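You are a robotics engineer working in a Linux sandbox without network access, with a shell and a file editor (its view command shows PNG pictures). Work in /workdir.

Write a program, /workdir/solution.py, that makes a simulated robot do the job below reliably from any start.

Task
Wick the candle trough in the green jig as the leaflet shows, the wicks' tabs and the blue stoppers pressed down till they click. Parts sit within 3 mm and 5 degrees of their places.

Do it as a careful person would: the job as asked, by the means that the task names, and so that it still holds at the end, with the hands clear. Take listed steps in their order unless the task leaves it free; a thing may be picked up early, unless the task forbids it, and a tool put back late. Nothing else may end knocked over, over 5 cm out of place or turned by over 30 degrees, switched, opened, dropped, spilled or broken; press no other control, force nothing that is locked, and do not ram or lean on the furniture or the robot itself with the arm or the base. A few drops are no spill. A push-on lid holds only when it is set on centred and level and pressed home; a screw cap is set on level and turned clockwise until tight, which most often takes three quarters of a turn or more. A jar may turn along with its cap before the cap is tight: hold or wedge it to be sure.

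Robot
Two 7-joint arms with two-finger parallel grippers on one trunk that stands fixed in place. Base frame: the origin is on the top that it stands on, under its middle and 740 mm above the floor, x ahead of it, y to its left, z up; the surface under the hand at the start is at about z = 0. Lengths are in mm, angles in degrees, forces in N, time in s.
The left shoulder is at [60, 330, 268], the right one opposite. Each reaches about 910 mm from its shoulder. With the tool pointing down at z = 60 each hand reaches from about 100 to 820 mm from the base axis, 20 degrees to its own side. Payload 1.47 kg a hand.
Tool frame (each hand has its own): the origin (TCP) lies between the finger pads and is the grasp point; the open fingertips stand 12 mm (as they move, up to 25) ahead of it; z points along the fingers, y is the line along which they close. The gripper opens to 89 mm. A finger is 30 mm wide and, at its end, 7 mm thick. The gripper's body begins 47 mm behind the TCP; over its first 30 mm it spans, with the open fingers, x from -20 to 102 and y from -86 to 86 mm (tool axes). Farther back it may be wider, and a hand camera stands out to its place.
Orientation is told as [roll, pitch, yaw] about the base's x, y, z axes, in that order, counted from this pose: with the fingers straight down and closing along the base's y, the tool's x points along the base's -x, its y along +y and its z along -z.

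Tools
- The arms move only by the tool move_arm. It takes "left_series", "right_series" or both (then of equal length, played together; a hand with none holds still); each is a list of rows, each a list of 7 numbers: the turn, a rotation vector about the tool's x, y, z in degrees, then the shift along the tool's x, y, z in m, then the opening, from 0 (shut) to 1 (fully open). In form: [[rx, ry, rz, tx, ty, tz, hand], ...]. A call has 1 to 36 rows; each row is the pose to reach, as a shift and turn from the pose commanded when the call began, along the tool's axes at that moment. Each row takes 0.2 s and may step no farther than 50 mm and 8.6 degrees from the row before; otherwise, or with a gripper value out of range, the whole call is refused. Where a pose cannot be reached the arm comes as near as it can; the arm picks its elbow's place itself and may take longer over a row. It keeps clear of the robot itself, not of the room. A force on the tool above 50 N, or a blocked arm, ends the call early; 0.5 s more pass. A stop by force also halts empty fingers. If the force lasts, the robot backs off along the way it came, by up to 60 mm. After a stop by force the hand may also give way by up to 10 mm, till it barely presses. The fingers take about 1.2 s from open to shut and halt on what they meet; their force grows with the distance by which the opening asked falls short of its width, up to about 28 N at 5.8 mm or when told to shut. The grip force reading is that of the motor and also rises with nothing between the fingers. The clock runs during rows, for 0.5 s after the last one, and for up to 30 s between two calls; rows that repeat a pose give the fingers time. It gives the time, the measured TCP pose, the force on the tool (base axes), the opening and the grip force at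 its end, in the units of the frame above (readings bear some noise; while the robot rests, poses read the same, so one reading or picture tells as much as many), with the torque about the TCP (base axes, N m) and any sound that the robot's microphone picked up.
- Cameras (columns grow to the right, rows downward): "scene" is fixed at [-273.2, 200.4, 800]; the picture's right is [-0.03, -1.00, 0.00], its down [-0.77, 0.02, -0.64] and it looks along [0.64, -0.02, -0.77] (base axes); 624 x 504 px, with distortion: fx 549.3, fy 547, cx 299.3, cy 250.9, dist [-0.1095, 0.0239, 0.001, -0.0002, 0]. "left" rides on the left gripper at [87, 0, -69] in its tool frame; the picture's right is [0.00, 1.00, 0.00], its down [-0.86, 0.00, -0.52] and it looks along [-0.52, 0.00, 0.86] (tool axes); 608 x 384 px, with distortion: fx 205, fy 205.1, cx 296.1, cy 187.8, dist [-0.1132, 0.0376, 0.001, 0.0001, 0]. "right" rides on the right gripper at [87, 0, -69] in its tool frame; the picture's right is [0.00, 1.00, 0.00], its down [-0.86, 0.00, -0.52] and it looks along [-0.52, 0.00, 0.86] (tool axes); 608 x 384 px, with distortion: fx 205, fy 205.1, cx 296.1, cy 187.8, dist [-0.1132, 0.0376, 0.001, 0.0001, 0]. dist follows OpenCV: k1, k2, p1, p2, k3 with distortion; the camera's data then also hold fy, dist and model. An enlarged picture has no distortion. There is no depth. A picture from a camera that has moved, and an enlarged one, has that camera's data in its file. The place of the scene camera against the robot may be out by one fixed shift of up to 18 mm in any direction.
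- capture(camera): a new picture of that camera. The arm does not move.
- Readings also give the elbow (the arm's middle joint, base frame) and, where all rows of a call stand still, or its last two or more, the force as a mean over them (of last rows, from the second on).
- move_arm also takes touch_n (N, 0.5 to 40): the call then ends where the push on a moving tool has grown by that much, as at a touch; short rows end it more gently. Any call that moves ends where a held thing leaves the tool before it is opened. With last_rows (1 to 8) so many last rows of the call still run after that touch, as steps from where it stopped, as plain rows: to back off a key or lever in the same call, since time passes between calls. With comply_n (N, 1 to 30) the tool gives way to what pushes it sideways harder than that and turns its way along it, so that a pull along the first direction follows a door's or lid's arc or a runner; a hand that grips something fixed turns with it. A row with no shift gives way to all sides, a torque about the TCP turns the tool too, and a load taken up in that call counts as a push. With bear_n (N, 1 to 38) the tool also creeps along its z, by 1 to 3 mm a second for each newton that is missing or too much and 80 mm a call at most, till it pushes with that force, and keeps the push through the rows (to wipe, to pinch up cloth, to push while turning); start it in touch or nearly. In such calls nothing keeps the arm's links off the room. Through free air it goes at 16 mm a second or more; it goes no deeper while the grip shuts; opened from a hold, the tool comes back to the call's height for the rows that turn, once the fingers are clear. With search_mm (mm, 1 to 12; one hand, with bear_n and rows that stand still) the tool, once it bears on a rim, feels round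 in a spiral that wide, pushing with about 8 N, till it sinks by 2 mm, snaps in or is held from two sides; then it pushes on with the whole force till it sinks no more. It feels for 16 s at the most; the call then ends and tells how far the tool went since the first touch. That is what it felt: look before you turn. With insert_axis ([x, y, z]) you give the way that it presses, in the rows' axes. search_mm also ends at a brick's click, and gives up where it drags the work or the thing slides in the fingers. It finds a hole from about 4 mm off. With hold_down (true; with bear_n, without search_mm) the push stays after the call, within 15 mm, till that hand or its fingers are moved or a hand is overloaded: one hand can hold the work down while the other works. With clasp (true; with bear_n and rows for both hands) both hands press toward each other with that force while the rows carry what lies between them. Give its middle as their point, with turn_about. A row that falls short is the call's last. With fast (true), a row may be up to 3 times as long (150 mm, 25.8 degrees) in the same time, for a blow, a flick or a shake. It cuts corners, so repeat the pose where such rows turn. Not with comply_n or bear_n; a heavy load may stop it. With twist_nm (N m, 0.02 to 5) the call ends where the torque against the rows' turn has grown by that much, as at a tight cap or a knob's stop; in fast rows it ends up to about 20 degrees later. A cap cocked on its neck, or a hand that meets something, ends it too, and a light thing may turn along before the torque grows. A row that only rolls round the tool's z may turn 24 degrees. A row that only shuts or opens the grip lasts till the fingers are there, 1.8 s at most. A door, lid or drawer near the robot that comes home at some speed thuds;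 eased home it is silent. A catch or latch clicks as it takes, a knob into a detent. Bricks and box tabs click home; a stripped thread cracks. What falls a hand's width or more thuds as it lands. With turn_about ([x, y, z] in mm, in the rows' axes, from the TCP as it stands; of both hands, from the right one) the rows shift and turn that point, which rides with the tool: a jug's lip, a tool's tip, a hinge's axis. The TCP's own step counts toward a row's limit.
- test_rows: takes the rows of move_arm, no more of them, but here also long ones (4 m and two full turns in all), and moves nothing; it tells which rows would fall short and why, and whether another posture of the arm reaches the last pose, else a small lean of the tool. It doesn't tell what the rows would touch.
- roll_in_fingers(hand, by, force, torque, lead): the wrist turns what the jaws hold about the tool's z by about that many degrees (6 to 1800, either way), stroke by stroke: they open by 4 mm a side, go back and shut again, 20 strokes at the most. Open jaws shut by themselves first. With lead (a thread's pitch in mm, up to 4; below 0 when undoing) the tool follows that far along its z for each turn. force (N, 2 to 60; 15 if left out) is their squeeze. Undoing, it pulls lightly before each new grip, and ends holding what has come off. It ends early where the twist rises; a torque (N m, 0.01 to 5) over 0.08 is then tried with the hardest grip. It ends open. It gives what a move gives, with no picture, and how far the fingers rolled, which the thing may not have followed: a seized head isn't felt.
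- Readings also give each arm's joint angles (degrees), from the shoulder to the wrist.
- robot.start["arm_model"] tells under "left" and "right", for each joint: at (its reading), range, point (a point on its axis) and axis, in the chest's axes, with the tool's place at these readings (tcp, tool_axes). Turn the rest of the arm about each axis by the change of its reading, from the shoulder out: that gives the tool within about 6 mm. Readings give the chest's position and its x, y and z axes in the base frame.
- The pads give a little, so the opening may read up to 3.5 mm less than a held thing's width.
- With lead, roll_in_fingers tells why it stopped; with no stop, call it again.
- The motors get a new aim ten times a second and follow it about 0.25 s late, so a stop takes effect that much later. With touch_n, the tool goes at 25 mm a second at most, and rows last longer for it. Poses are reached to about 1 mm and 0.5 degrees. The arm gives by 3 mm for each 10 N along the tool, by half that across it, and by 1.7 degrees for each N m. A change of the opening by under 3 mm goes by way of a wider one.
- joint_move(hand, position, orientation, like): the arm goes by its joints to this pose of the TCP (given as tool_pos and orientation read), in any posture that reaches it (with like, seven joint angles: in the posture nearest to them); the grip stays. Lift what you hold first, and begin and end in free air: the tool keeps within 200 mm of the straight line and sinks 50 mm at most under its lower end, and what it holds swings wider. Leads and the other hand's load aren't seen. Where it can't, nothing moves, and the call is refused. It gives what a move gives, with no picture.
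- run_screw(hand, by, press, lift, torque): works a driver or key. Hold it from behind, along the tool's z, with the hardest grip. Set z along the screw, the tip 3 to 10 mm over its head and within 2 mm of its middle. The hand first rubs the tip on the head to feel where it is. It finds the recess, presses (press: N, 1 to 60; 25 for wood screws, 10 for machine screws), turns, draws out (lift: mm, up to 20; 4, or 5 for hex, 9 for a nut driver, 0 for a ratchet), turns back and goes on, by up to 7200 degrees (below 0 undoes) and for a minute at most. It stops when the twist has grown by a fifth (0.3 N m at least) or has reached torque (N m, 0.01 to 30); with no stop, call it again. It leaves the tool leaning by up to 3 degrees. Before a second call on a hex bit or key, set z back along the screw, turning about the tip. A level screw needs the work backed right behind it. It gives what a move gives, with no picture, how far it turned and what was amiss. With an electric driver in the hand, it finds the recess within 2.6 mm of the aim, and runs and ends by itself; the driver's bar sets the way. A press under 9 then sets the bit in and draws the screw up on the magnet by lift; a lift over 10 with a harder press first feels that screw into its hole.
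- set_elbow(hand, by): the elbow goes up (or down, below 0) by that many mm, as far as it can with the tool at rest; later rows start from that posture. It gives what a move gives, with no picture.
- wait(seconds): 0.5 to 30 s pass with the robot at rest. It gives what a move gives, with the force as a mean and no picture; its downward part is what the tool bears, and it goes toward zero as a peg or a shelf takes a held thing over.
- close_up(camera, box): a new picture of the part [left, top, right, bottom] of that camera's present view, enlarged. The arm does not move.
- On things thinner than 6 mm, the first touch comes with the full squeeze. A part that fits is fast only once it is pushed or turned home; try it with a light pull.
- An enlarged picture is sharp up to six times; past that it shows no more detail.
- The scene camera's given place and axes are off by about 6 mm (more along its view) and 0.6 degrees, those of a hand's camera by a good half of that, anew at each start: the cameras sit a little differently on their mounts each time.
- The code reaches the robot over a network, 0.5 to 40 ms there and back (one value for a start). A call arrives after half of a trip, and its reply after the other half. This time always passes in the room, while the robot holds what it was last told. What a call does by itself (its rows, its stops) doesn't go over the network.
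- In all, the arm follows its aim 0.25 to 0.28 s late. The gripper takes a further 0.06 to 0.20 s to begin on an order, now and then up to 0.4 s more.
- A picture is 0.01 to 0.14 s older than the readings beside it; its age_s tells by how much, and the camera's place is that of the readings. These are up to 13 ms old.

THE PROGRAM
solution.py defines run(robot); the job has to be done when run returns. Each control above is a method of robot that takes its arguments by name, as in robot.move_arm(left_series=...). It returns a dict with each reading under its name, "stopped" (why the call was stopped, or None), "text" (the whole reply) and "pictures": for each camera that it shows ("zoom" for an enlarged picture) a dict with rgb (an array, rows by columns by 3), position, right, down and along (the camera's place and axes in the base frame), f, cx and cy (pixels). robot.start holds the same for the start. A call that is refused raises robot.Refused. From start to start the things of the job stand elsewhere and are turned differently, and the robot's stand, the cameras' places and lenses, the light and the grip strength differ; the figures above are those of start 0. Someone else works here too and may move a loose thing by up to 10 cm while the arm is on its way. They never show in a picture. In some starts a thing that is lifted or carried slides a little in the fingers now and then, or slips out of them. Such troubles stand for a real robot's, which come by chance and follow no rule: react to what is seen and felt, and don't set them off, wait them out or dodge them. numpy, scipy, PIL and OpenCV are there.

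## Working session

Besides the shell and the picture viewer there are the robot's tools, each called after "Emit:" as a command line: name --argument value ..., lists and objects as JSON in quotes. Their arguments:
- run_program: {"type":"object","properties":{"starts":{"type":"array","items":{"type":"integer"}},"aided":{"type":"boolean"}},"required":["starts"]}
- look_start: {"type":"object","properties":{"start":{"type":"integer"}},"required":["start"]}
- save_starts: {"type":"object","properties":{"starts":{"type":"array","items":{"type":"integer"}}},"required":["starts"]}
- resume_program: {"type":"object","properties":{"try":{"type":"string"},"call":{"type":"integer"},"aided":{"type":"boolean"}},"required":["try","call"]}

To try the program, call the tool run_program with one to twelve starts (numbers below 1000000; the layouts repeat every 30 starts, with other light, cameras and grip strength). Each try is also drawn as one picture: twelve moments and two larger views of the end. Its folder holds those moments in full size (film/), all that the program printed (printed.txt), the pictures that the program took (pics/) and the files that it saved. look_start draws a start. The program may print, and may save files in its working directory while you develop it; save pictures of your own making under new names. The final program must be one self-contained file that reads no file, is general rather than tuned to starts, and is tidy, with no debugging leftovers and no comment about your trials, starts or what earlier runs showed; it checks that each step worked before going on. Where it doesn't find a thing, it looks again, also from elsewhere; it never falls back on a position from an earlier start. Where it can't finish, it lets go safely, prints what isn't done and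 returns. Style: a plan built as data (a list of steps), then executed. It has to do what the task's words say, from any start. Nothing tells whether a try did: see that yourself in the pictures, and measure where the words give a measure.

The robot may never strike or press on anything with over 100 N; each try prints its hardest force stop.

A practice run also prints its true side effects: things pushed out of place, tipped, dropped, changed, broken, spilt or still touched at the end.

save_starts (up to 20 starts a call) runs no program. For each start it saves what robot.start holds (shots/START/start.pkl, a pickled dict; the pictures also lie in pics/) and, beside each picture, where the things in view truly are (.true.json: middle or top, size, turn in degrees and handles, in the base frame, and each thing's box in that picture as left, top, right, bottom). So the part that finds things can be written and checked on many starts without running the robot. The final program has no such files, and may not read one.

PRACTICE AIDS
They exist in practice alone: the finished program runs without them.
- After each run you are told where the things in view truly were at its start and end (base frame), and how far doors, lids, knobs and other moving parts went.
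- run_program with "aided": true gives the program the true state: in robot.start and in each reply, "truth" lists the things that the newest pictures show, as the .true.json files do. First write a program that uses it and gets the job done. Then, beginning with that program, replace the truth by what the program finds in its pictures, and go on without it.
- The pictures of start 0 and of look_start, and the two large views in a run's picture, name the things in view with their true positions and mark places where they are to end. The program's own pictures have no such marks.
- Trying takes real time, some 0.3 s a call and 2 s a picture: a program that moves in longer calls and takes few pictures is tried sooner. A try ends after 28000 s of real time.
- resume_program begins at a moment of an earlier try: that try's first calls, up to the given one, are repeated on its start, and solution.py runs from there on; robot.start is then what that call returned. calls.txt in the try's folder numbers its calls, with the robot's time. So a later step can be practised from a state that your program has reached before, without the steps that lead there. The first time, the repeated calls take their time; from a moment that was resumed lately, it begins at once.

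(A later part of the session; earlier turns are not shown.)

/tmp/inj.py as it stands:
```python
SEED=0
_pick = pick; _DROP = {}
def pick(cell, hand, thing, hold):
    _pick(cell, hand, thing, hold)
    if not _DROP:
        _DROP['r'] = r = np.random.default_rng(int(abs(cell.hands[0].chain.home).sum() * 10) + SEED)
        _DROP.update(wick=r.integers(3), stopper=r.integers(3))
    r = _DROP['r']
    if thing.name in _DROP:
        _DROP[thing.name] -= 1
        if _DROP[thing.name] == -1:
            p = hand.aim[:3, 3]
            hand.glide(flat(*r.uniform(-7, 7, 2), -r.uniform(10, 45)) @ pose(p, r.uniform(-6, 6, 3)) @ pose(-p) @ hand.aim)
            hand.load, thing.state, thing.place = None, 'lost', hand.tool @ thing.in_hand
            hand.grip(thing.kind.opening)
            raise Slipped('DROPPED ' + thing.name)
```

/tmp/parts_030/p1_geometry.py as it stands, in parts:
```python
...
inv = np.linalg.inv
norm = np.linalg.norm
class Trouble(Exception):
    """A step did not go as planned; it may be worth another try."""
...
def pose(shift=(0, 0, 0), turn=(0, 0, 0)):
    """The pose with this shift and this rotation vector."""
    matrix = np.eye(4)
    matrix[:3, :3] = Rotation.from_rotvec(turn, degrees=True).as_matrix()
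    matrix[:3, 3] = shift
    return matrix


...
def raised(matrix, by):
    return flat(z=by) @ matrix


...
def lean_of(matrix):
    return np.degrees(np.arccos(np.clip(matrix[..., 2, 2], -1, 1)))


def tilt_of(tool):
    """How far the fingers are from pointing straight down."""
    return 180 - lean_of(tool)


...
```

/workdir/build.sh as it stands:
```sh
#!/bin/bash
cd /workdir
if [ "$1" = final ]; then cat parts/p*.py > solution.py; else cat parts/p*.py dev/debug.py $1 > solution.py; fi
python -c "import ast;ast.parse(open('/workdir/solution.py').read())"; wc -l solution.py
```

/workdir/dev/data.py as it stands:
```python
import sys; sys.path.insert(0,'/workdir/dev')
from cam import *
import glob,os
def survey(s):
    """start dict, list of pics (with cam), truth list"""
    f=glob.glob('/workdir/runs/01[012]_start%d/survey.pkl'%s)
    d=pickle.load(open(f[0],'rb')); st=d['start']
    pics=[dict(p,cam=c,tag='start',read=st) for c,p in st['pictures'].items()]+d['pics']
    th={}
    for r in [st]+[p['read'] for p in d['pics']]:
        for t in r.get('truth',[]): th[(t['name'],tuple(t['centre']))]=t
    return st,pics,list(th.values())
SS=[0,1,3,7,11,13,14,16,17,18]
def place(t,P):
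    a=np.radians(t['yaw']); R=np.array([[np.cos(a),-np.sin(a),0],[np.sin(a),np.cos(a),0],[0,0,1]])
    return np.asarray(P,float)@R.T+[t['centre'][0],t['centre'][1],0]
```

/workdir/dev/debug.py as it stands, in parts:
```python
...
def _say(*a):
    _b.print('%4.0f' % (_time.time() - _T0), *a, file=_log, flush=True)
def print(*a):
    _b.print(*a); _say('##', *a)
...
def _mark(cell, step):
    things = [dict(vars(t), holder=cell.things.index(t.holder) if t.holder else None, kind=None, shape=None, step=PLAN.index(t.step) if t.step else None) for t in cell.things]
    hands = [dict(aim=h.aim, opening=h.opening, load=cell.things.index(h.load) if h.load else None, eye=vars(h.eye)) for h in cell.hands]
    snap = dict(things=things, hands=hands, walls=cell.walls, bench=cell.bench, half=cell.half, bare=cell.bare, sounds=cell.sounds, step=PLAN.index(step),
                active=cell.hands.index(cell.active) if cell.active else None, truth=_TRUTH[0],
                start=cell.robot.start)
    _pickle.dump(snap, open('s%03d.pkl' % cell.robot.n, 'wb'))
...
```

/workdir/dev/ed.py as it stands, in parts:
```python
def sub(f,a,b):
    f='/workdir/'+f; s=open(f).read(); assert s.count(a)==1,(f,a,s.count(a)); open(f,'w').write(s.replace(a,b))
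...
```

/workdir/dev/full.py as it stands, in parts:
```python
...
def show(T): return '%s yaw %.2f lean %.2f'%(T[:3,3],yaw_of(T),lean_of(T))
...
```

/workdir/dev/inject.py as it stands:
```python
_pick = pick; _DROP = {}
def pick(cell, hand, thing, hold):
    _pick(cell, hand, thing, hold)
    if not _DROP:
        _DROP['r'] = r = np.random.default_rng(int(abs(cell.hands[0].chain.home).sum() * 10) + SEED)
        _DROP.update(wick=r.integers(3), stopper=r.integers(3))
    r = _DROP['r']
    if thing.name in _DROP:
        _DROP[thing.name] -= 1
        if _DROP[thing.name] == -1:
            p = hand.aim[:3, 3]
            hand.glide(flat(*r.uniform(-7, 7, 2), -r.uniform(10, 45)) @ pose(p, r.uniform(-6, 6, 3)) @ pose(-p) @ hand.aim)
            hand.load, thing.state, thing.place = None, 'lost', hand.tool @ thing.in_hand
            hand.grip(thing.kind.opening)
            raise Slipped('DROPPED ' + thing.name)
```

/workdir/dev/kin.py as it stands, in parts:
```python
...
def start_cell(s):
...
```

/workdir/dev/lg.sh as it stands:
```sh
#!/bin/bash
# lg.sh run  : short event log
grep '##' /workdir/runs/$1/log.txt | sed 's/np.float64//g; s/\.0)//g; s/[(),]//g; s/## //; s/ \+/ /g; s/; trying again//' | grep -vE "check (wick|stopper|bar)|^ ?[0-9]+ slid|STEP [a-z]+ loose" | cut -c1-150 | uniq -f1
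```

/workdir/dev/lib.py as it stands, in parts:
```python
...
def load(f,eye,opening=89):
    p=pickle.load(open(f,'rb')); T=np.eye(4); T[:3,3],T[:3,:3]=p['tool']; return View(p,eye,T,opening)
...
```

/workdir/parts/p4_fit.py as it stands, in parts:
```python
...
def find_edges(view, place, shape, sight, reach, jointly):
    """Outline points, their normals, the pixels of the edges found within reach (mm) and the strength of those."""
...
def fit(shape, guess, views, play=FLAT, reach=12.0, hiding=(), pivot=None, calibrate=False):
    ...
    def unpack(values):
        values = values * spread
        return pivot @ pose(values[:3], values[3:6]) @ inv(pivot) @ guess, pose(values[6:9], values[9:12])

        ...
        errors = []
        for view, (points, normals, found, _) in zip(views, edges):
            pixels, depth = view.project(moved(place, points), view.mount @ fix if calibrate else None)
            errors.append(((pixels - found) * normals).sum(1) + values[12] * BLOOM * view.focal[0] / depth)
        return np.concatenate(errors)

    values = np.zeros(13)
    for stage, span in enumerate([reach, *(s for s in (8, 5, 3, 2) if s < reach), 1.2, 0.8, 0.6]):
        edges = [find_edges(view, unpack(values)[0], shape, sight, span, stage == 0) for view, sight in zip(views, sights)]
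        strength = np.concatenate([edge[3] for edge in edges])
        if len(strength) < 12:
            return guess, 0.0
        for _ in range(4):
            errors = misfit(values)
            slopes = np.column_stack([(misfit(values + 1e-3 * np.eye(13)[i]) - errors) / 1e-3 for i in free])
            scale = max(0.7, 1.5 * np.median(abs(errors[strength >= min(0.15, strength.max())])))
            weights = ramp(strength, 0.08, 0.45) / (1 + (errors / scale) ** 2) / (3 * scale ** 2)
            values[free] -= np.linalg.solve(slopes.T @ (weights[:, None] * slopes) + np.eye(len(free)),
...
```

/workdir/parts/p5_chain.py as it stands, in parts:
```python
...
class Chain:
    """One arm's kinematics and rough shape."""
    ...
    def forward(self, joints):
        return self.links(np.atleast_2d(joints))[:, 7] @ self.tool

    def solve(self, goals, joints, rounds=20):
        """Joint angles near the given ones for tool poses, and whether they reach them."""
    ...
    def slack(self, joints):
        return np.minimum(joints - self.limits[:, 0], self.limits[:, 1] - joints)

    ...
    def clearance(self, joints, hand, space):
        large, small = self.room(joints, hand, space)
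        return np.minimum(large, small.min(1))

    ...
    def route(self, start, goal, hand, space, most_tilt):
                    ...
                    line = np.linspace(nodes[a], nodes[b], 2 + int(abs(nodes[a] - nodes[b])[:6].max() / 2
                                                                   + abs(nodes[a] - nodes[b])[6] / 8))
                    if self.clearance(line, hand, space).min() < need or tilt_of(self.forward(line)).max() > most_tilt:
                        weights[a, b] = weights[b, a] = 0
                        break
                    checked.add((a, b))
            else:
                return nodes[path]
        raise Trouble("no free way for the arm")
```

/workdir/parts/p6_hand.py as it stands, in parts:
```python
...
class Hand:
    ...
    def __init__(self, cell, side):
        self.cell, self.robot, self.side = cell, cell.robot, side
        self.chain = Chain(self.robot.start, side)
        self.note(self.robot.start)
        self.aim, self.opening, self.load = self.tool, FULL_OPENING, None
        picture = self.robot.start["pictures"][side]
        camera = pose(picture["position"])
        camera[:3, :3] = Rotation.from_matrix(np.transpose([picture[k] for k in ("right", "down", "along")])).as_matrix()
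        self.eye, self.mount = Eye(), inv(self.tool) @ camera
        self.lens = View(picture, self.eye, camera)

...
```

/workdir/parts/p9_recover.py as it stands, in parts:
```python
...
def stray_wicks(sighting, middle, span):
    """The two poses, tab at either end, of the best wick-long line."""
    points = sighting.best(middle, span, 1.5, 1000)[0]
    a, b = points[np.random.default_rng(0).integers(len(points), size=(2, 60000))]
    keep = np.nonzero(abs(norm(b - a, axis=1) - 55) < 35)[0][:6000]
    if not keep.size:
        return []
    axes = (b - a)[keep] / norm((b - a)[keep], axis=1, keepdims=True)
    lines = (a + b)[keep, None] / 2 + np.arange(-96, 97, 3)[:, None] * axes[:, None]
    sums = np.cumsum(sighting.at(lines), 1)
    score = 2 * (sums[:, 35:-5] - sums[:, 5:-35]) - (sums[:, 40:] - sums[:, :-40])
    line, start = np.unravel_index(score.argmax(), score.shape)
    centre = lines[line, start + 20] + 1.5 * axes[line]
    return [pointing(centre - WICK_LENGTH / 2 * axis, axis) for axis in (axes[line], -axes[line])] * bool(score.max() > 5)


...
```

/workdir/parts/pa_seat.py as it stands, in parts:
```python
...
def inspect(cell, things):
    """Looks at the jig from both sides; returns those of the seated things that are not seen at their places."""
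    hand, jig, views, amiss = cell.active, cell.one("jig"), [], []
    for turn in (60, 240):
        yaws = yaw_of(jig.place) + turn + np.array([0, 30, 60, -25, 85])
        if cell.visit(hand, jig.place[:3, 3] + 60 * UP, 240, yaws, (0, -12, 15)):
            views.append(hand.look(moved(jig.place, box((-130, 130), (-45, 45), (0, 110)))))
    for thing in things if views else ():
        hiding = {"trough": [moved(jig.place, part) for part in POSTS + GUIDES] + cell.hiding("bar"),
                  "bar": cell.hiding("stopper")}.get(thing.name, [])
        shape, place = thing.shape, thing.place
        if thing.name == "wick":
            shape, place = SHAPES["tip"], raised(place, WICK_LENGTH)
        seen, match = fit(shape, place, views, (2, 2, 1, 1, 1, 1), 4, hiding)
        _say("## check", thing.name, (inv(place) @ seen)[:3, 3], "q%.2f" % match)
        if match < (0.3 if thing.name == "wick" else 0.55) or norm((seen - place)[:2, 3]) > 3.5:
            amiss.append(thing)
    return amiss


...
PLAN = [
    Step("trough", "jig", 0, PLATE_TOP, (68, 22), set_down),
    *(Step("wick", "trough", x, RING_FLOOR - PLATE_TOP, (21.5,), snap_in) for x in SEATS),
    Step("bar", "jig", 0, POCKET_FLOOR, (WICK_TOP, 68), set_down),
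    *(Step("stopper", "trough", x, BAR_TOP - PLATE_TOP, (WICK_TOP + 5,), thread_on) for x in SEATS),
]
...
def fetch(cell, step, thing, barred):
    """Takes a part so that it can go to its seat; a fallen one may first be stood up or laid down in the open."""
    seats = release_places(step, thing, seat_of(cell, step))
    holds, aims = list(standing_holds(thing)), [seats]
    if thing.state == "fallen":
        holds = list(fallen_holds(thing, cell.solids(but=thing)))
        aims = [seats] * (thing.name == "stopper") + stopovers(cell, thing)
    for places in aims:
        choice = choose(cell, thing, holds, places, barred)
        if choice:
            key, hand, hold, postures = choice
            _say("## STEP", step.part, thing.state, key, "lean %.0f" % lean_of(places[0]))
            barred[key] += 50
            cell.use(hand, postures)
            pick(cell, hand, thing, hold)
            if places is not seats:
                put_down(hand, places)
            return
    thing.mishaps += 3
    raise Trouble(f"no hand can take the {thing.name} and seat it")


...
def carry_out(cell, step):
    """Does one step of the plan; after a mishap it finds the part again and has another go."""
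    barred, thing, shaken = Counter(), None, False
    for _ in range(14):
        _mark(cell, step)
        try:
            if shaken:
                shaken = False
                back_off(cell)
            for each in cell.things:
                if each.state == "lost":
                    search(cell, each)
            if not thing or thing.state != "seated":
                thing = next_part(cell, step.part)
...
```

```bash
cd /workdir && cat dev/kin.py && ls runs | tail -15 && grep -c . runs/031_start7/log.txt && dev/lg.sh 031_start7
```

```text
exec(open('/workdir/dev/full.py').read())
_say=lambda *a: LOG.append(' '.join(map(str,a))); _mark=lambda *a:None; LOG=[]
class Kin:
    Refused=KeyError
    def __init__(s,cell): s.cell=cell; s.n=0; s.start=cell.robot.start; s.q={h.side:h.joints.copy() for h in cell.hands}; s.w={h.side:89. for h in cell.hands}; s.H={h.side:h for h in cell.hands}; s.travel=0; s.gap=1e3
    def reply(s,text=''):
        r=dict(stopped=None,text=text); s.n+=1
        B=[h.chain.balls(s.q[k],hand_balls(s.w[k])) for k,h in s.H.items()]
        s.gap=min(s.gap,(cdist(B[0][0][0],B[1][0][0])-B[0][1][:,None]-B[1][1]).min())
        for k,h in s.H.items():
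            T=h.chain.forward(s.q[k])[0]
            r.update({k+'_tool_pos':T[:3,3],k+'_orientation':Rotation.from_matrix((T@FINGERS_DOWN)[:3,:3]).as_euler('xyz',degrees=True),k+'_joint angles':s.q[k],k+'_gripper_width':s.w[k],k+'_force':[0,0,0]})
        return r
    def move_arm(s,touch_n=None,**kw):
        for k,rows in kw.items():
            k=k.split('_')[0]; h=s.H[k]
            for r in rows[::3]+rows[-1:]: s.q[k]=h.chain.solve((h.aim@pose(np.array(r[3:6])*1000,r[:3]))[None],s.q[k][None],8)[0][0]
            s.w[k]=max(rows[-1][6]*89,s.want if s.want and rows[-1][6]==0 else 0)
        return s.reply()
    want=0
    def joint_move(s,hand,like,**kw): s.travel+=abs(s.q[hand]-like)[:6].max(); s.q[hand]=np.array(like); return s.reply()
    def test_rows(s,**kw): return {}
    def wait(s,**kw): return s.reply()
Hand.look=lambda s,p=None:0
fit=lambda shape,guess,*a,**k:(guess,1.0)
def _press(hand,goal,force,stride): hand.glide(goal); hand.cell.sounds.append('snap'); return True
press=_press
def _sd(hand,goal,gates): hand.glide(goal); return True
_set_down=set_down; set_down=_sd; PLAN=[s._replace(insert=_sd) if s.insert is _set_down else s for s in PLAN]
_pick=pick
def pick(cell,hand,thing,hold):
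    cell.robot.want=thing.kind.width-.5; return _pick(cell,hand,thing,hold)
_park=Cell.park
def park(self,hand,postures):
    q=hand.joints.copy(); _park(self,hand,postures)
    if abs(q-hand.joints).max()>1: _say('park',hand.side[0],hand.joints.round().astype(int))
Cell.park=park
def start_cell(s):
    f=glob.glob('/workdir/runs/0[23]?_start%d/s010.pkl'%s)
    if f:
        snap=pickle.load(open(sorted(f)[-1],'rb')); cell=_restore(Fake(snap['start']),snap)
        for h in cell.hands: h.joints=h.chain.solve(h.aim[None],h.joints[None],40)[0][0]; h.tool=h.aim
    else:
        cell=mkcell(s); cell.bare=cell.bench_top(30)
    cell.robot=Kin(cell)
    for h in cell.hands: h.robot=cell.robot
    return cell
030_start6
030_start9
031_start0
031_start11
031_start12
031_start14
031_start17
031_start19
031_start2
031_start3
031_start6
031_start7
031_start8
031_start9
032_start11
699
 101 check trough [ 0.22 -0.08 0.82] q1.00
 120 DROPPED wick
 167 look_round h105 [ 12.42 -151.76 0. ] 110 4
 187 look_round h120 [ 56.62 -191.24 10. ] 65.0 4
 188 stray wick True fallen [ 55.95 -190.52 15.61] lean 91 truth [56.0 -191.0 15.0]
 279 STEP wick fallen 'left' -10 0 3 7 lean 90
 325 look_round h214 [ -60. -200. 0.] 110 4
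 387 look_round h229 [ -37.9 -162.03 10. ] 65.0 4
 389 stray wick True fallen [ -37.4 -161.58 5.89] lean 95 truth [-37.0 -161.0 5.0]
 392 STEP wick fallen 'left' -10 -0 1 4 lean 90
 493 no free way for the arm
 559 look_round h265 [ -59.26 -200.72 0. ] 110 4
 664 look_round h281 [ -37.9 -161.99 10. ] 65.0 4
 667 stray wick True fallen [ -37.3 -161.64 5.64] lean 95 truth [-37.0 -161.0 5.0]
 671 STEP wick fallen 'left' -10 -0 1 3 lean 90
 792 no free way for the arm
 851 look_round h315 [ -58.8 -200.98 0. ] 110 4
 919 look_round h331 [ -38.1 -162.63 10. ] 65.0 4
 922 stray wick True fallen [ -37.34 -162.05 6.07] lean 95 truth [-37.0 -162.0 5.0]
 926 STEP wick fallen 'left' -10 0 1 5 lean 90
1010 no free way for the arm
1054 look_round h365 [ -58.54 -201.57 0. ] 110 4
1095 look_round h381 [ -37.57 -162.19 10. ] 65.0 4
1098 stray wick True fallen [ -36.99 -161.8 5.87] lean 95 truth [-37.0 -162.0 5.0]
1101 STEP wick fallen 'left' -9 0 3 5 lean 90
1176 no free way for the arm
1222 look_round h415 [ -57.96 -201.42 0. ] 110 4
1262 look_round h431 [ -37.52 -163.84 10. ] 65.0 4
1264 stray wick True fallen [ -36.83 -162.89 5.8 ] lean 95 truth [-37.0 -163.0 5.0]
1267 STEP wick fallen 'left' -10 0 1 6 lean 90
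1339 no free way for the arm
1402 look_round h466 [ -57.13 -202.85 0. ] 110 4
1448 look_round h481 [ -37.79 -163.68 10. ] 65.0 4
1449 stray wick True fallen [ -36.87 -163.41 6.01] lean 95 truth [-37.0 -163.0 5.0]
1452 STEP wick fallen 'left' -10 -0 1 7 lean 90
1467 the wick left the fingers
1486 look_round h508 [ -57.29 -202.96 0. ] 110 4
1562 look_round h523 [ -31.84 -162.48 10. ] 65.0 4
1563 stray wick True fallen [ -30.94 -162.25 5.93] lean 95 truth [-31.0 -162.0 5.0]
1566 STEP wick fallen 'right' -10 0 -2 4 lean 90
1631 look_round h578 [-220. -320. 0.] 110 4
1644 look_round h591 [-242.26 -280.96 10. ] 65.0 4
1646 stray wick True fallen [-242.79 -279.8 6.95] lean 95 truth [-243.0 -280.0 5.0]
1647 STEP wick fallen 'right' 8 0 -6 5 lean 0
1818 DROPPED stopper
1831 look_round h705 [-134.92 -151.98 0. ] 110 4
1843 look_round h718 [-134.87 -151.75 10. ] 26.0 4
1851 stray stopper True loose [-134.75 -151.58 23.94] lean 0 truth [-135.0 -152.0 23.0]
2065 check trough [-0.17 -0.31 -1.06] q0.99
2066 The trough is wicked.
2066 real time 2066
```

```bash
cd /workdir && ls shots/7/pics; cat dev/full.py
```

```text
000_left.json
000_left.png
000_left.true.json
000_right.json
000_right.png
000_right.true.json
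000_scene.json
000_scene.png
000_scene.true.json
import sys,time,pickle,glob,os
sys.path.insert(0,'/workdir/dev')
import data as _data
exec(''.join(open(f).read() for f in sorted(glob.glob('/workdir/parts/p*.py'))))
np.set_printoptions(suppress=True,precision=2,linewidth=190)
def show(T): return '%s yaw %.2f lean %.2f'%(T[:3,3],yaw_of(T),lean_of(T))
class Fake:
    Refused=KeyError
    def __init__(s,start): s.start=start
_C=pickle.load(open('/workdir/dev/coarse.pkl','rb'))
def mkcell(s):
    st,pics,T=_data.survey(s); B,half,out=_C[s]; get=lambda n:[o[2] for o in out if o[0]==n][0]
    cell=Cell(Fake(st)); cell.bench,cell.half=B,half
    def tr(n,z=0):
        c=[flat(*t['centre'][:2],z,t['yaw']) for t in T if t['name']==n]
        if c: return c[0]
        if n.endswith('holder'):
            P=np.array([t['centre'][:2] for t in T if t['name']==('trough wick' if n[0]=='w' else 'wick stopper')]); return min([o[2] for o in out if o[0]=='holder'],key=lambda H:norm(H[:2,3]-P.mean(0)))
        return raised(get(n.split()[-1]),z)
    L=tr('leaflet'); L0=get('leaflet')
    if L[:3,1]@L0[:3,1]<0: L=L@flat(yaw=180)
    cell.things=[Thing('leaflet',L),Thing('jig',get('jig')),Thing('trough',tr('candle trough')),Thing('bar',tr('centring bar',12))]
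    for name,h in(('wick',6),('stopper',14)):
        H=Thing(name+' holder',tr(name+' holder')); cell.things+=[H]+[Thing(name,H.place@flat(x,0,h),H) for x in SLOTS]
    fw=L[:3,1]; ax=np.argmax(abs(fw@B[:3,:2])); sg=np.sign(fw@B[:3,ax]); n=B[:3,ax]*sg; l=np.cross(UP,n)
    for d,h in((n,half[ax]),(l,half[1-ax])): cell.walls.append(solid(flat(*(B[:3,3]+d*(h+500))[:2],yaw=np.degrees(np.arctan2(d[1],d[0]))),(500,3000,3000)))
    return cell
def cam_of(p):
    M=np.eye(4); M[:3]=np.column_stack([p[k] for k in('right','down','along','position')]); return M
def getview(R,n,fix=None):
    pic,cast,f,parts=pickle.load(open('%s/v%03d.pkl'%(R,n),'rb')); e=Eye(); e.cast=cast; e.fix=f if fix is None else fix
    return View(dict(pic,rgb=cv2.imdecode(pic['rgb'],1)),e,pic['mount'] if 'mount' in pic else cam_of(pic),parts)
def getfit(R,n):
    d=pickle.load(open('%s/f%03d.pkl'%(R,n),'rb')); d['V']=[getview(R,k,f) for k,f in zip(d['views'],d['fix'])]; return d
def tile(ims,cols,name='a'):
    h=max(i.shape[0] for i in ims); w=max(i.shape[1] for i in ims)
    ims=[np.pad(i,((0,h-i.shape[0]),(0,w-i.shape[1]),(0,0))) for i in ims]; ims+=[ims[0]*0]*(-len(ims)%cols)
    cv2.imwrite('/workdir/v/%s.png'%name,np.vstack([np.hstack(ims[i:i+cols]) for i in range(0,len(ims),cols)]))
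def survey_views(s):
    st,pics,T=_data.survey(s); cell=Cell(Fake(st)); V=[]
    for tag in('up','pitch'):
        P={p['cam']:p for p in pics if p['tag']==tag}
        for h in cell.hands:
            h.tool=cam_of(P[h.side])@inv(h.mount); h.joints=h.chain.solve(h.tool[None],h.joints[None],30)[0][0]
        V+=[View(P[h.side],h.eye,cam_of(P[h.side]),h.robot_parts()) for h in cell.hands]
    for h in cell.hands: h.eye.tune(np.vstack([v.rgb for v in V if v.eye is h.eye]))
    for v in V: v.classify()
    return cell,V,T
def draw(view, shape, place, hiding=()):
    im = np.ascontiguousarray(np.clip(view.rgb, 0, 255).astype('u1')[:, :, ::-1])
    pts, nrm, found, st = find_edges(view, place, shape, view.sight(hiding), 0.6, False)
    if len(pts):
        px = view.project(moved(place, pts))[0]; e = abs(((px - found) * nrm).sum(1))
        for a, s, x in zip(px, st, e): cv2.circle(im, tuple((a * 16).astype(int).tolist()), 10, (0, 255, 0) if s > .2 and x < 1.5 else (0, 0, 255), -1, 16, 4)
    return im
def refit(R,n,**kw):
    d=getfit(R,n); shape=kw.pop('shape',SHAPES[d['name']] if len(d['shape'])==len(SHAPES.get(d['name'],[])) else d['shape'])
    a=dict(play=d['play'],reach=d['reach'],hiding=d['hiding'],pivot=d['pivot']); a.update(kw); t0=time.time()
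    P,q=fit(shape,d['guess'],d['V'],**a); ref=inv(d['pivot']) if d['pivot'] is not None else np.eye(4)
    print(n,d['name'],'q%.2f'%q,show(ref@P),'d',(ref@P-ref@d['guess'])[:3,3],'%.1fs'%(time.time()-t0))
    return draw(d['V'][0],shape,P,a['hiding'])
def crop(view,shape,place,centre,half=60,k=4,hiding=()):
    im=np.ascontiguousarray(np.clip(view.rgb*1.3,0,255).astype('u1')[:,:,::-1]); p=view.project(np.array([centre],float))[0][0]
    c=cv2.resize(cv2.getRectSubPix(im,(2*half+1,2*half+1),tuple(map(float,p))),None,fx=k,fy=k,interpolation=cv2.INTER_CUBIC)
    pts,nrm,found,st=find_edges(view,place,shape,view.sight(hiding),0.6,False)
    if len(pts):
        for a in view.project(moved(place,pts))[0]: cv2.circle(c,tuple((((a-p+half+.5)*k-.5)*16).astype(int).tolist()),14,(0,255,0),-1,16,4)
    return c
def _mk():
    s=open('/workdir/dev/debug.py').read(); i=s.index('def _restore'); j=s.index('_look_round = '); return s[i:j]
exec(_mk())
def lastq(R,n):
    import re
    q={}
    for l in open(R+'/log.txt'):
        m=re.match(r'\s*\d+ (\d+) joint (\w) .* q \[([^\]]*)\]',l)
        if m and int(m[1])<=n: q[m[2]]=np.array(m[3].split(),float)
    return q
def snapcell(R,n):
    snap=pickle.load(open('%s/s%03d.pkl'%(R,n),'rb')); cell=_restore(Fake(snap['start']),snap)
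    for h in cell.hands:
        q=lastq(R,n).get(h.side[0],h.joints); h.joints=h.chain.solve(h.aim[None],q[None])[0][0]; h.tool=h.aim; h.width=h.opening
    return cell,snap
```

```bash
cd /workdir && cat > /tmp/t7.py <<'EOF'
exec(open('/workdir/dev/kin.py').read())
cell=start_cell(7); _p=print; print=_say
_route=Chain.route
FAILS=[]
def route(self,start,goal,hand,space,most_tilt):
    t0=time.time()
    try: return _route(self,start,goal,hand,space,most_tilt)
    except Trouble:
        FAILS.append((self,start,goal,hand,space,most_tilt))
        _p('FAIL %.0fs'%(time.time()-t0),self.foot,start.round(),goal.round(),self.clearance(np.array([start,goal]),hand,space),most_tilt,self.forward(np.array([start,goal]))[:,:3,3],flush=True)
        if len(FAILS)>=3:
            pickle.dump(FAILS,open('/tmp/fails.pkl','wb')); raise SystemExit
        raise
Chain.route=route
for t in cell.things: _p(t.name,show(t.place))
_p([inv(w[0])[:3,3] for w in cell.walls])
for step in PLAN: carry_out(cell,step)
EOF
timeout 500 python /tmp/t7.py
```

```text
leaflet [432. -56.   0.] yaw -132.00 lean 0.00
jig [192.  64.   0.] yaw 44.00 lean 0.00
trough [432. 208.   0.] yaw 48.00 lean 0.00
bar [260. 272.  12.] yaw 36.00 lean 0.00
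wick holder [  72. -148.    0.] yaw 8.00 lean 0.00
wick [  27.44 -154.26    6.  ] yaw 8.00 lean 0.00
wick [  72. -148.    6.] yaw 8.00 lean 0.00
wick [ 116.56 -141.74    6.  ] yaw 8.00 lean 0.00
stopper holder [ -92. -112.    0.] yaw 44.00 lean 0.00
stopper [-124.37 -143.26   14.  ] yaw 44.00 lean 0.00
stopper [ -92. -112.   14.] yaw 44.00 lean 0.00
stopper [-59.63 -80.74  14.  ] yaw 44.00 lean 0.00
[array([1018.56,  838.29,    0.  ], dtype=float32), array([ 862.64, -608.78,    0.  ], dtype=float32)]
FAIL 10s [  59.9 -330.2    0. ] [ 72. -14.  -1. 133.  -0.  61.  -8.] [135. -38.   0. 162.   0.  56.   1.] [91.83 74.14] 150 [[ 187.46   41.15  222.24]
 [-124.37 -143.26  155.99]]
FAIL 8s [  59.9 -330.2    0. ] [ 72. -14.  -1. 133.  -0.  61.  -8.] [138. -38.  -4. 162.  -3.  56. -27.] [91.83 74.51] 150 [[ 187.46   41.15  222.24]
 [-124.37 -143.26  155.99]]
FAIL 10s [  59.9 -330.2    0. ] [ 72. -14.  -1. 133.  -0.  61.  -8.] [142. -39.  -7. 162.  -6.  56. -55.] [91.83 73.95] 150 [[ 187.46   41.15  222.24]
 [-124.37 -143.26  155.99]]
```

View /workdir/shots/7/pics/000_scene.png

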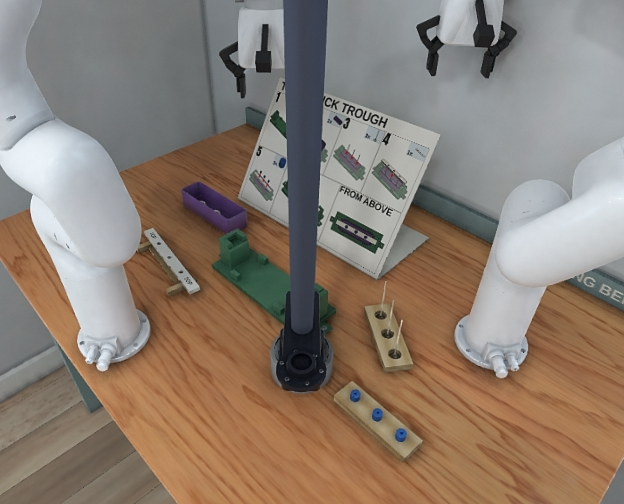

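```bash
cd /workdir && cat > /tmp/t7b.py <<'EOF'
exec(open('/workdir/dev/full.py').read())
F=pickle.load(open('/tmp/fails.pkl','rb'))
print(F[0][0].limits)
def route(self, start, goal, hand, space, most_tilt, pen, its=900):
        ends = np.array([start, goal])
        need = min(15, self.clearance(ends, hand, space).min() - 2)
        lifted = [self.solve(raised(self.forward(ends), by), ends, 10)[0] for by in (30, 70, 130, 220)]
        share = self.random.random((600, 1))
        spread = self.random.normal(size=(600, 7)) * self.random.choice([8, 20, 40], (600, 1))
        between = np.vstack([*lifted, start + share * (goal - start) + spread])
        between = between[(self.slack(between).min(1) > 4) & (tilt_of(self.forward(between)) < most_tilt - 15)]
        nodes = np.vstack([ends, between[self.clearance(between, hand, space) > need + 5][:200]])
        places = self.forward(nodes)[:, :3, 3]
        weights = norm(nodes[:, None] - nodes, axis=2) + 0.4 * norm(places[:, None] - places, axis=2) + 10
        checked = set()
        for it in range(its):
            lengths, before = dijkstra(weights, indices=1, return_predecessors=True)
            if np.isinf(lengths[0]):
                break
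            path = [0]
            while path[-1] != 1:
                path.append(before[path[-1]])
            for a, b in zip(path, path[1:]):
                if (a, b) not in checked:
                    line = np.linspace(nodes[a], nodes[b], 2 + int(abs(nodes[a] - nodes[b])[:6].max() / 2
                                                                   + abs(nodes[a] - nodes[b])[6] / 8))
                    if self.clearance(line, hand, space).min() < need or tilt_of(self.forward(line)).max() > most_tilt:
                        weights[a, b] = weights[b, a] = np.inf
                        if min(a,b)>1:
                            weights[[a,b]]+=pen; weights[:,[a,b]]+=pen
                        break
                    checked.add((a, b))
            else:
                return it,nodes[path]
        return it,None
def rrt(self,start,goal,hand,space,most_tilt,its=600):
    need = min(15, self.clearance(np.array([start,goal]), hand, space).min() - 2)
    def run(a,b):
        line=np.linspace(a,b,2+int(abs(a-b)[:6].max()/2+abs(a-b)[6]/8))
        bad=(self.clearance(line,hand,space)<need)|(tilt_of(self.forward(line))>most_tilt)
        return (line[max(0,bad.argmax()-2)],False) if bad.any() else (b,True)
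    trees=[[start]],[[goal]]
    for it in range(its):
        q=np.clip(start+self.random.random()*(goal-start)+self.random.normal(size=7)*self.random.choice([10,20,40]),self.limits[:,0]+4,self.limits[:,1]-4)
        got=[]
        for tree in trees[::1 if it%2 else -1]:
            p=min(tree,key=lambda p:norm((p[-1]-q)[:6]))
            q,ok=run(p[-1],q); tree.append(p+[q])
        if ok: return it,np.array(trees[0][-1]+trees[1][-1][-2::-1])
    return it,None
for f in F:
  for mt in (150,85):
    for name,fn in (('pen10',lambda *a:route(*a,10)),('rrt',rrt)):
        out=[]
        t0=time.time()
        for k in range(3):
            it,p=fn(*f[:5],mt); out.append((it,None if p is None else (len(p),int(abs(np.diff(p,axis=0))[:,:6].max(1).sum()))))
        print(mt,name,out,'%.1fs'%((time.time()-t0)/3),flush=True)
EOF
timeout 550 python /tmp/t7b.py
```

```text
[[-175.  175.]
 [-116.  118.]
 [-175.  175.]
 [  -3.  181.]
 [-175.  175.]
 [ -95.  178.]
 [-175.  175.]]
150 pen10 [(894, (4, 147)), (281, (4, 103)), (225, (3, 108))] 4.4s
150 rrt [(203, (11, 159)), (232, (14, 463)), (291, (14, 247))] 3.3s
85 pen10 [(183, (4, 82)), (121, (3, 67)), (129, (3, 76))] 1.9s
85 rrt [(52, (8, 138)), (83, (9, 275)), (25, (9, 107))] 0.8s
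150 pen10 [(183, (4, 87)), (744, (4, 164)), (168, (4, 95))] 4.0s
150 rrt [(40, (9, 111)), (21, (7, 151)), (146, (12, 142))] 1.0s
85 pen10 [(185, (4, 84)), (250, (4, 85)), (202, (4, 93))] 2.5s
85 rrt [(68, (11, 184)), (121, (17, 291)), (346, (19, 278))] 2.2s
150 pen10 [(166, (4, 99)), (101, (3, 80)), (157, (4, 105))] 1.5s
150 rrt [(27, (9, 263)), (71, (10, 137)), (27, (12, 171))] 0.5s
85 pen10 [(415, (4, 121)), (236, (4, 99)), (237, (3, 120))] 3.2s
85 rrt [(153, (13, 196)), (152, (11, 190)), (180, (9, 153))] 2.7s
```

```bash
cd /workdir && sed -i '/^for f in F:/,$d' /tmp/t7b.py && cat >> /tmp/t7b.py <<'EOF'
for pen in map(int,sys.argv[1:]):
    out=[];t0=time.time()
    for f in F:
      for mt in (150,85):
        for k in range(4):
            it,p=route(*f[:5],mt,pen,1500); out.append((it,-1 if p is None else int(abs(np.diff(p,axis=0))[:,:6].max(1).sum())))
    o=np.array(out); print(pen,'its',np.sort(o[:,0]),'len',np.sort(o[:,1]),'%.1fs'%((time.time()-t0)/len(o)),flush=True)
EOF
(timeout 550 python /tmp/t7b.py 10 50 & timeout 550 python /tmp/t7b.py 25 100; wait) | grep its
```

```text
25 its [ 126  127  127  129  146  151  173  187  190  192  193  213  221  221  240  248  282  307  331  389  392  427  500 1214] len [ 76  77  80  81  82  84  85  86  92  94  94  95  96  97  98  99 103 106 108 108 121 177 189 192] 3.3s
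10 its [ 136  137  143  166  172  208  212  225  228  232  238  242  281  284  293  296  321  384  393  402  501  545  894 1302] len [ 74  77  79  80  81  82  84  86  88  92  92  94  94  96  97  98 103 106 108 108 121 121 147 189] 3.8s
100 its [108 125 136 140 146 148 152 157 161 175 178 191 198 203 205 217 218 218 233 260 261 261 318 562] len [ 65  66  69  71  74  85  85  89  89  95  98  99 102 102 107 113 117 119 120 122 125 133 144 213] 2.3s
50 its [108 125 136 140 146 148 152 157 161 175 179 191 198 203 218 222 229 234 240 243 263 367 367 402] len [ 66  69  74  77  82  85  85  89  95  98  99 102 102 106 106 107 113 116 117 119 120 120 122 125] 2.2s
```

```bash
cd /workdir && cat > /tmp/e.py <<'EOF'
exec(open('/workdir/dev/ed.py').read())
import glob
print(open('/workdir/dev/ed.py').read())
EOF
python /tmp/e.py; grep -n "usable" parts/*.py; awk 'length>120{print FILENAME": "FNR": "length}' parts/*.py; python -m pyflakes --version 2>&1 | head -1; python -m flake8 --version 2>&1 | head -1
```

```text
def sub(f,a,b):
    f='/workdir/'+f; s=open(f).read(); assert s.count(a)==1,(f,a,s.count(a)); open(f,'w').write(s.replace(a,b))
def between(f,a,b,new):
    f='/workdir/'+f; s=open(f).read(); i=s.index(a); j=s.index(b,i) if b else len(s); open(f,'w').write(s[:i]+new+s[j:])

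parts/p6_hand.py:122:    def reach(self, tracks, extra=0.0, balls=None, usable=None):
parts/p4_fit.py: 150: 123
parts/p6_hand.py: 23: 121
parts/p9_recover.py: 88: 122
python3.13: No module named pyflakes
python3.13: No module named flake8
```

```bash
cd /workdir && cat > /tmp/e.py <<'EOF'
exec(open('/workdir/dev/ed.py').read())
between('parts/p5_chain.py',"            for a, b in zip(path, path[1:]):","        raise Trouble(\"no free way",
'''            for a, b in zip(path, path[1:]):
                if (a, b) not in checked and not self.passes(nodes[a], nodes[b], hand, space, need, most_tilt):
                    weights[a, b] = weights[b, a] = np.inf
                    if min(a, b) > 1:  # so that the search moves on to other postures
                        weights[[a, b]] += 50
                        weights[:, [a, b]] += 50
                    break
                checked.add((a, b))
            else:
                return nodes[path]
''')
sub('parts/p5_chain.py',"    def route(self, start",
'''    def passes(self, start, goal, hand, space, need, most_tilt):
        """Whether the joints can go straight from start to goal with that clearance and tilt of the hand."""
        line = np.linspace(start, goal, 2 + int(abs(goal - start)[:6].max() / 2 + abs(goal - start)[6] / 8))
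        return tilt_of(self.forward(line)).max() <= most_tilt and self.clearance(line, hand, space).min() >= need

    def route(self, start''')
sub('parts/p6_hand.py',", balls=None, usable=None):",", balls=None):")
sub('parts/p4_fit.py',"""        edges = [find_edges(view, unpack(values)[0], shape, sight, span, stage == 0) for view, sight in zip(views, sights)]
""","""        estimate = unpack(values)[0]
        edges = [find_edges(view, estimate, shape, sight, span, stage == 0) for view, sight in zip(views, sights)]
""")
sub('parts/p6_hand.py',"""        camera = pose(picture["position"])
        camera[:3, :3] = Rotation.from_matrix(np.transpose([picture[k] for k in ("right", "down", "along")])).as_matrix()
""","""        axes = Rotation.from_matrix(np.transpose([picture[key] for key in ("right", "down", "along")]))
        camera = pose(picture["position"], axes.as_rotvec(degrees=True))
""")
sub('parts/p9_recover.py',"""    line, start = np.unravel_index(score.argmax(), score.shape)
""","""    if score.max() <= 5:
        return []
    line, start = np.unravel_index(score.argmax(), score.shape)
""")
sub('parts/p9_recover.py'," * bool(score.max() > 5)","")
sub('parts/pa_seat.py','''        _say("## check", thing.name, (inv(place) @ seen)[:3, 3], "q%.2f" % match)\n''','')
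sub('parts/pa_seat.py','''            _say("## STEP", step.part, thing.state, key, "lean %.0f" % lean_of(places[0]))\n''','')
sub('parts/pa_seat.py','''        _mark(cell, step)\n''','')
HOOK='''_choose = choose
def choose(cell, thing, holds, places, barred):
    r = _choose(cell, thing, holds, places, barred)
    if r: _say("## STEP", thing.name, thing.state, r[0], "lean %.0f" % lean_of(places[0]))
    return r
'''
open('/workdir/dev/kin.py','a').write(HOOK)
open('/workdir/dev/debug.py','a').write(HOOK+'''_STEP = [None]; _carry_out = carry_out; _back_off = back_off
def carry_out(cell, step):
    _STEP[0] = step; _mark(cell, step); _carry_out(cell, step)
def back_off(cell):
    _back_off(cell); _mark(cell, _STEP[0] or PLAN[0])
''')
EOF
python /tmp/e.py; awk 'length>120{print FILENAME": "FNR": "length}' parts/*.py; grep -n "_say\|_mark" parts/*.py; (timeout 550 python dev/t_kin.py 7 0 1 > /tmp/kin_a.txt 2>&1 & timeout 550 python dev/t_kin.py 12 13 17 2 > /tmp/kin_b.txt 2>&1; wait; cut -c1-700 /tmp/kin_a.txt /tmp/kin_b.txt)
```

```text
7 21s calls 157 travel 1622 gap 65 trough left 0 0 -10 4  | park r [  99  -40   -8   79    0  106 -136] | wick left 0 0 -10 11  | wick left 0 0 -10 11  | park r [ 132  -32   15   44    0   57 -136] | wick left 0 0 -10 11  | bar right 0 0 -10 3  | park l [ 77 -51  -2  83   0  73 149] | stopper right 0 0 -10 3  | stopper right 0 0 -10 3  | stopper right -3 0 -10 4 
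0 11s calls 149 travel 1333 gap 52 trough left 0 0 -10 4  | park r [  45  -47   -4   87    0   97 -134] | wick left 0 0 -10 11  | wick left 0 0 -10 11  | wick left 0 0 -10 11  | bar left 0 0 -10 3  | stopper left 0 0 -10 3  | stopper left 3 0 -10 4  | stopper right 0 0 -10 3  | park l [ 113  -55   17  114    0   68 -143]
1 10s calls 161 travel 1718 gap 49 trough right 0 0 -10 4  | park l [  17   -3    6   38    0   72 -124] | wick right 0 0 -10 11  | wick right 0 0 -10 11  | wick right 0 0 -10 11  | bar left -3 0 -10 3  | park r [-130   18  -11  119    0  109  110] | stopper left 3 0 -10 4  | park r [ 54 -55   6  92   0 102 110] | stopper left 3 0 -10 4  | stopper left -3 0 -10 4 
12 12s calls 147 travel 1505 gap 19 trough left 0 0 -10 4  | park r [  86  -48   15   88    0  102 -135] | wick left 0 0 -10 11  | wick left 0 0 -10 11  | wick left 0 0 -10 11  | bar left 0 0 -10 3  | stopper left -3 0 -10 4  | stopper left 3 0 -10 4  | stopper right 0 0 -10 3  | park l [ 142  -53    8  106    0   48 -143]
13 11s calls 143 travel 1206 gap 83 trough right -3 0 -10 5  | park l [-164  -57    3   67    0   86 -119] | wick right 0 0 -10 11  | park l [-136  -54   -7   54    0   88 -119] | wick right 0 0 -10 11  | wick right 0 0 -10 11  | bar right 3 0 -10 3  | stopper right 0 0 -10 3  | stopper right 0 0 -10 3  | stopper right 0 0 -10 3 
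17 9s calls 140 travel 1171 gap 43 trough left 0 0 -10 4  | park r [ 102  -48   -2   84    0   87 -134] | wick left 0 0 -10 11  | wick left 0 0 -10 11  | wick left 0 0 -10 11  | bar left 3 0 -10 3  | stopper left -3 0 -10 4  | stopper left 0 0 -10 3  | stopper left -3 0 -10 4 
2 10s calls 144 travel 1218 gap 33 trough left 0 0 -10 4  | park r [  26  -44    1   90    0  109 -129] | wick left 0 0 -10 11  | wick left 0 0 -10 11  | wick left 0 0 -10 11  | bar left 0 0 -10 3  | stopper left 3 0 -10 4  | stopper right 0 0 -10 3  | park l [112 -58  19  80   0  83 152] | stopper right -3 0 -10 4 
```

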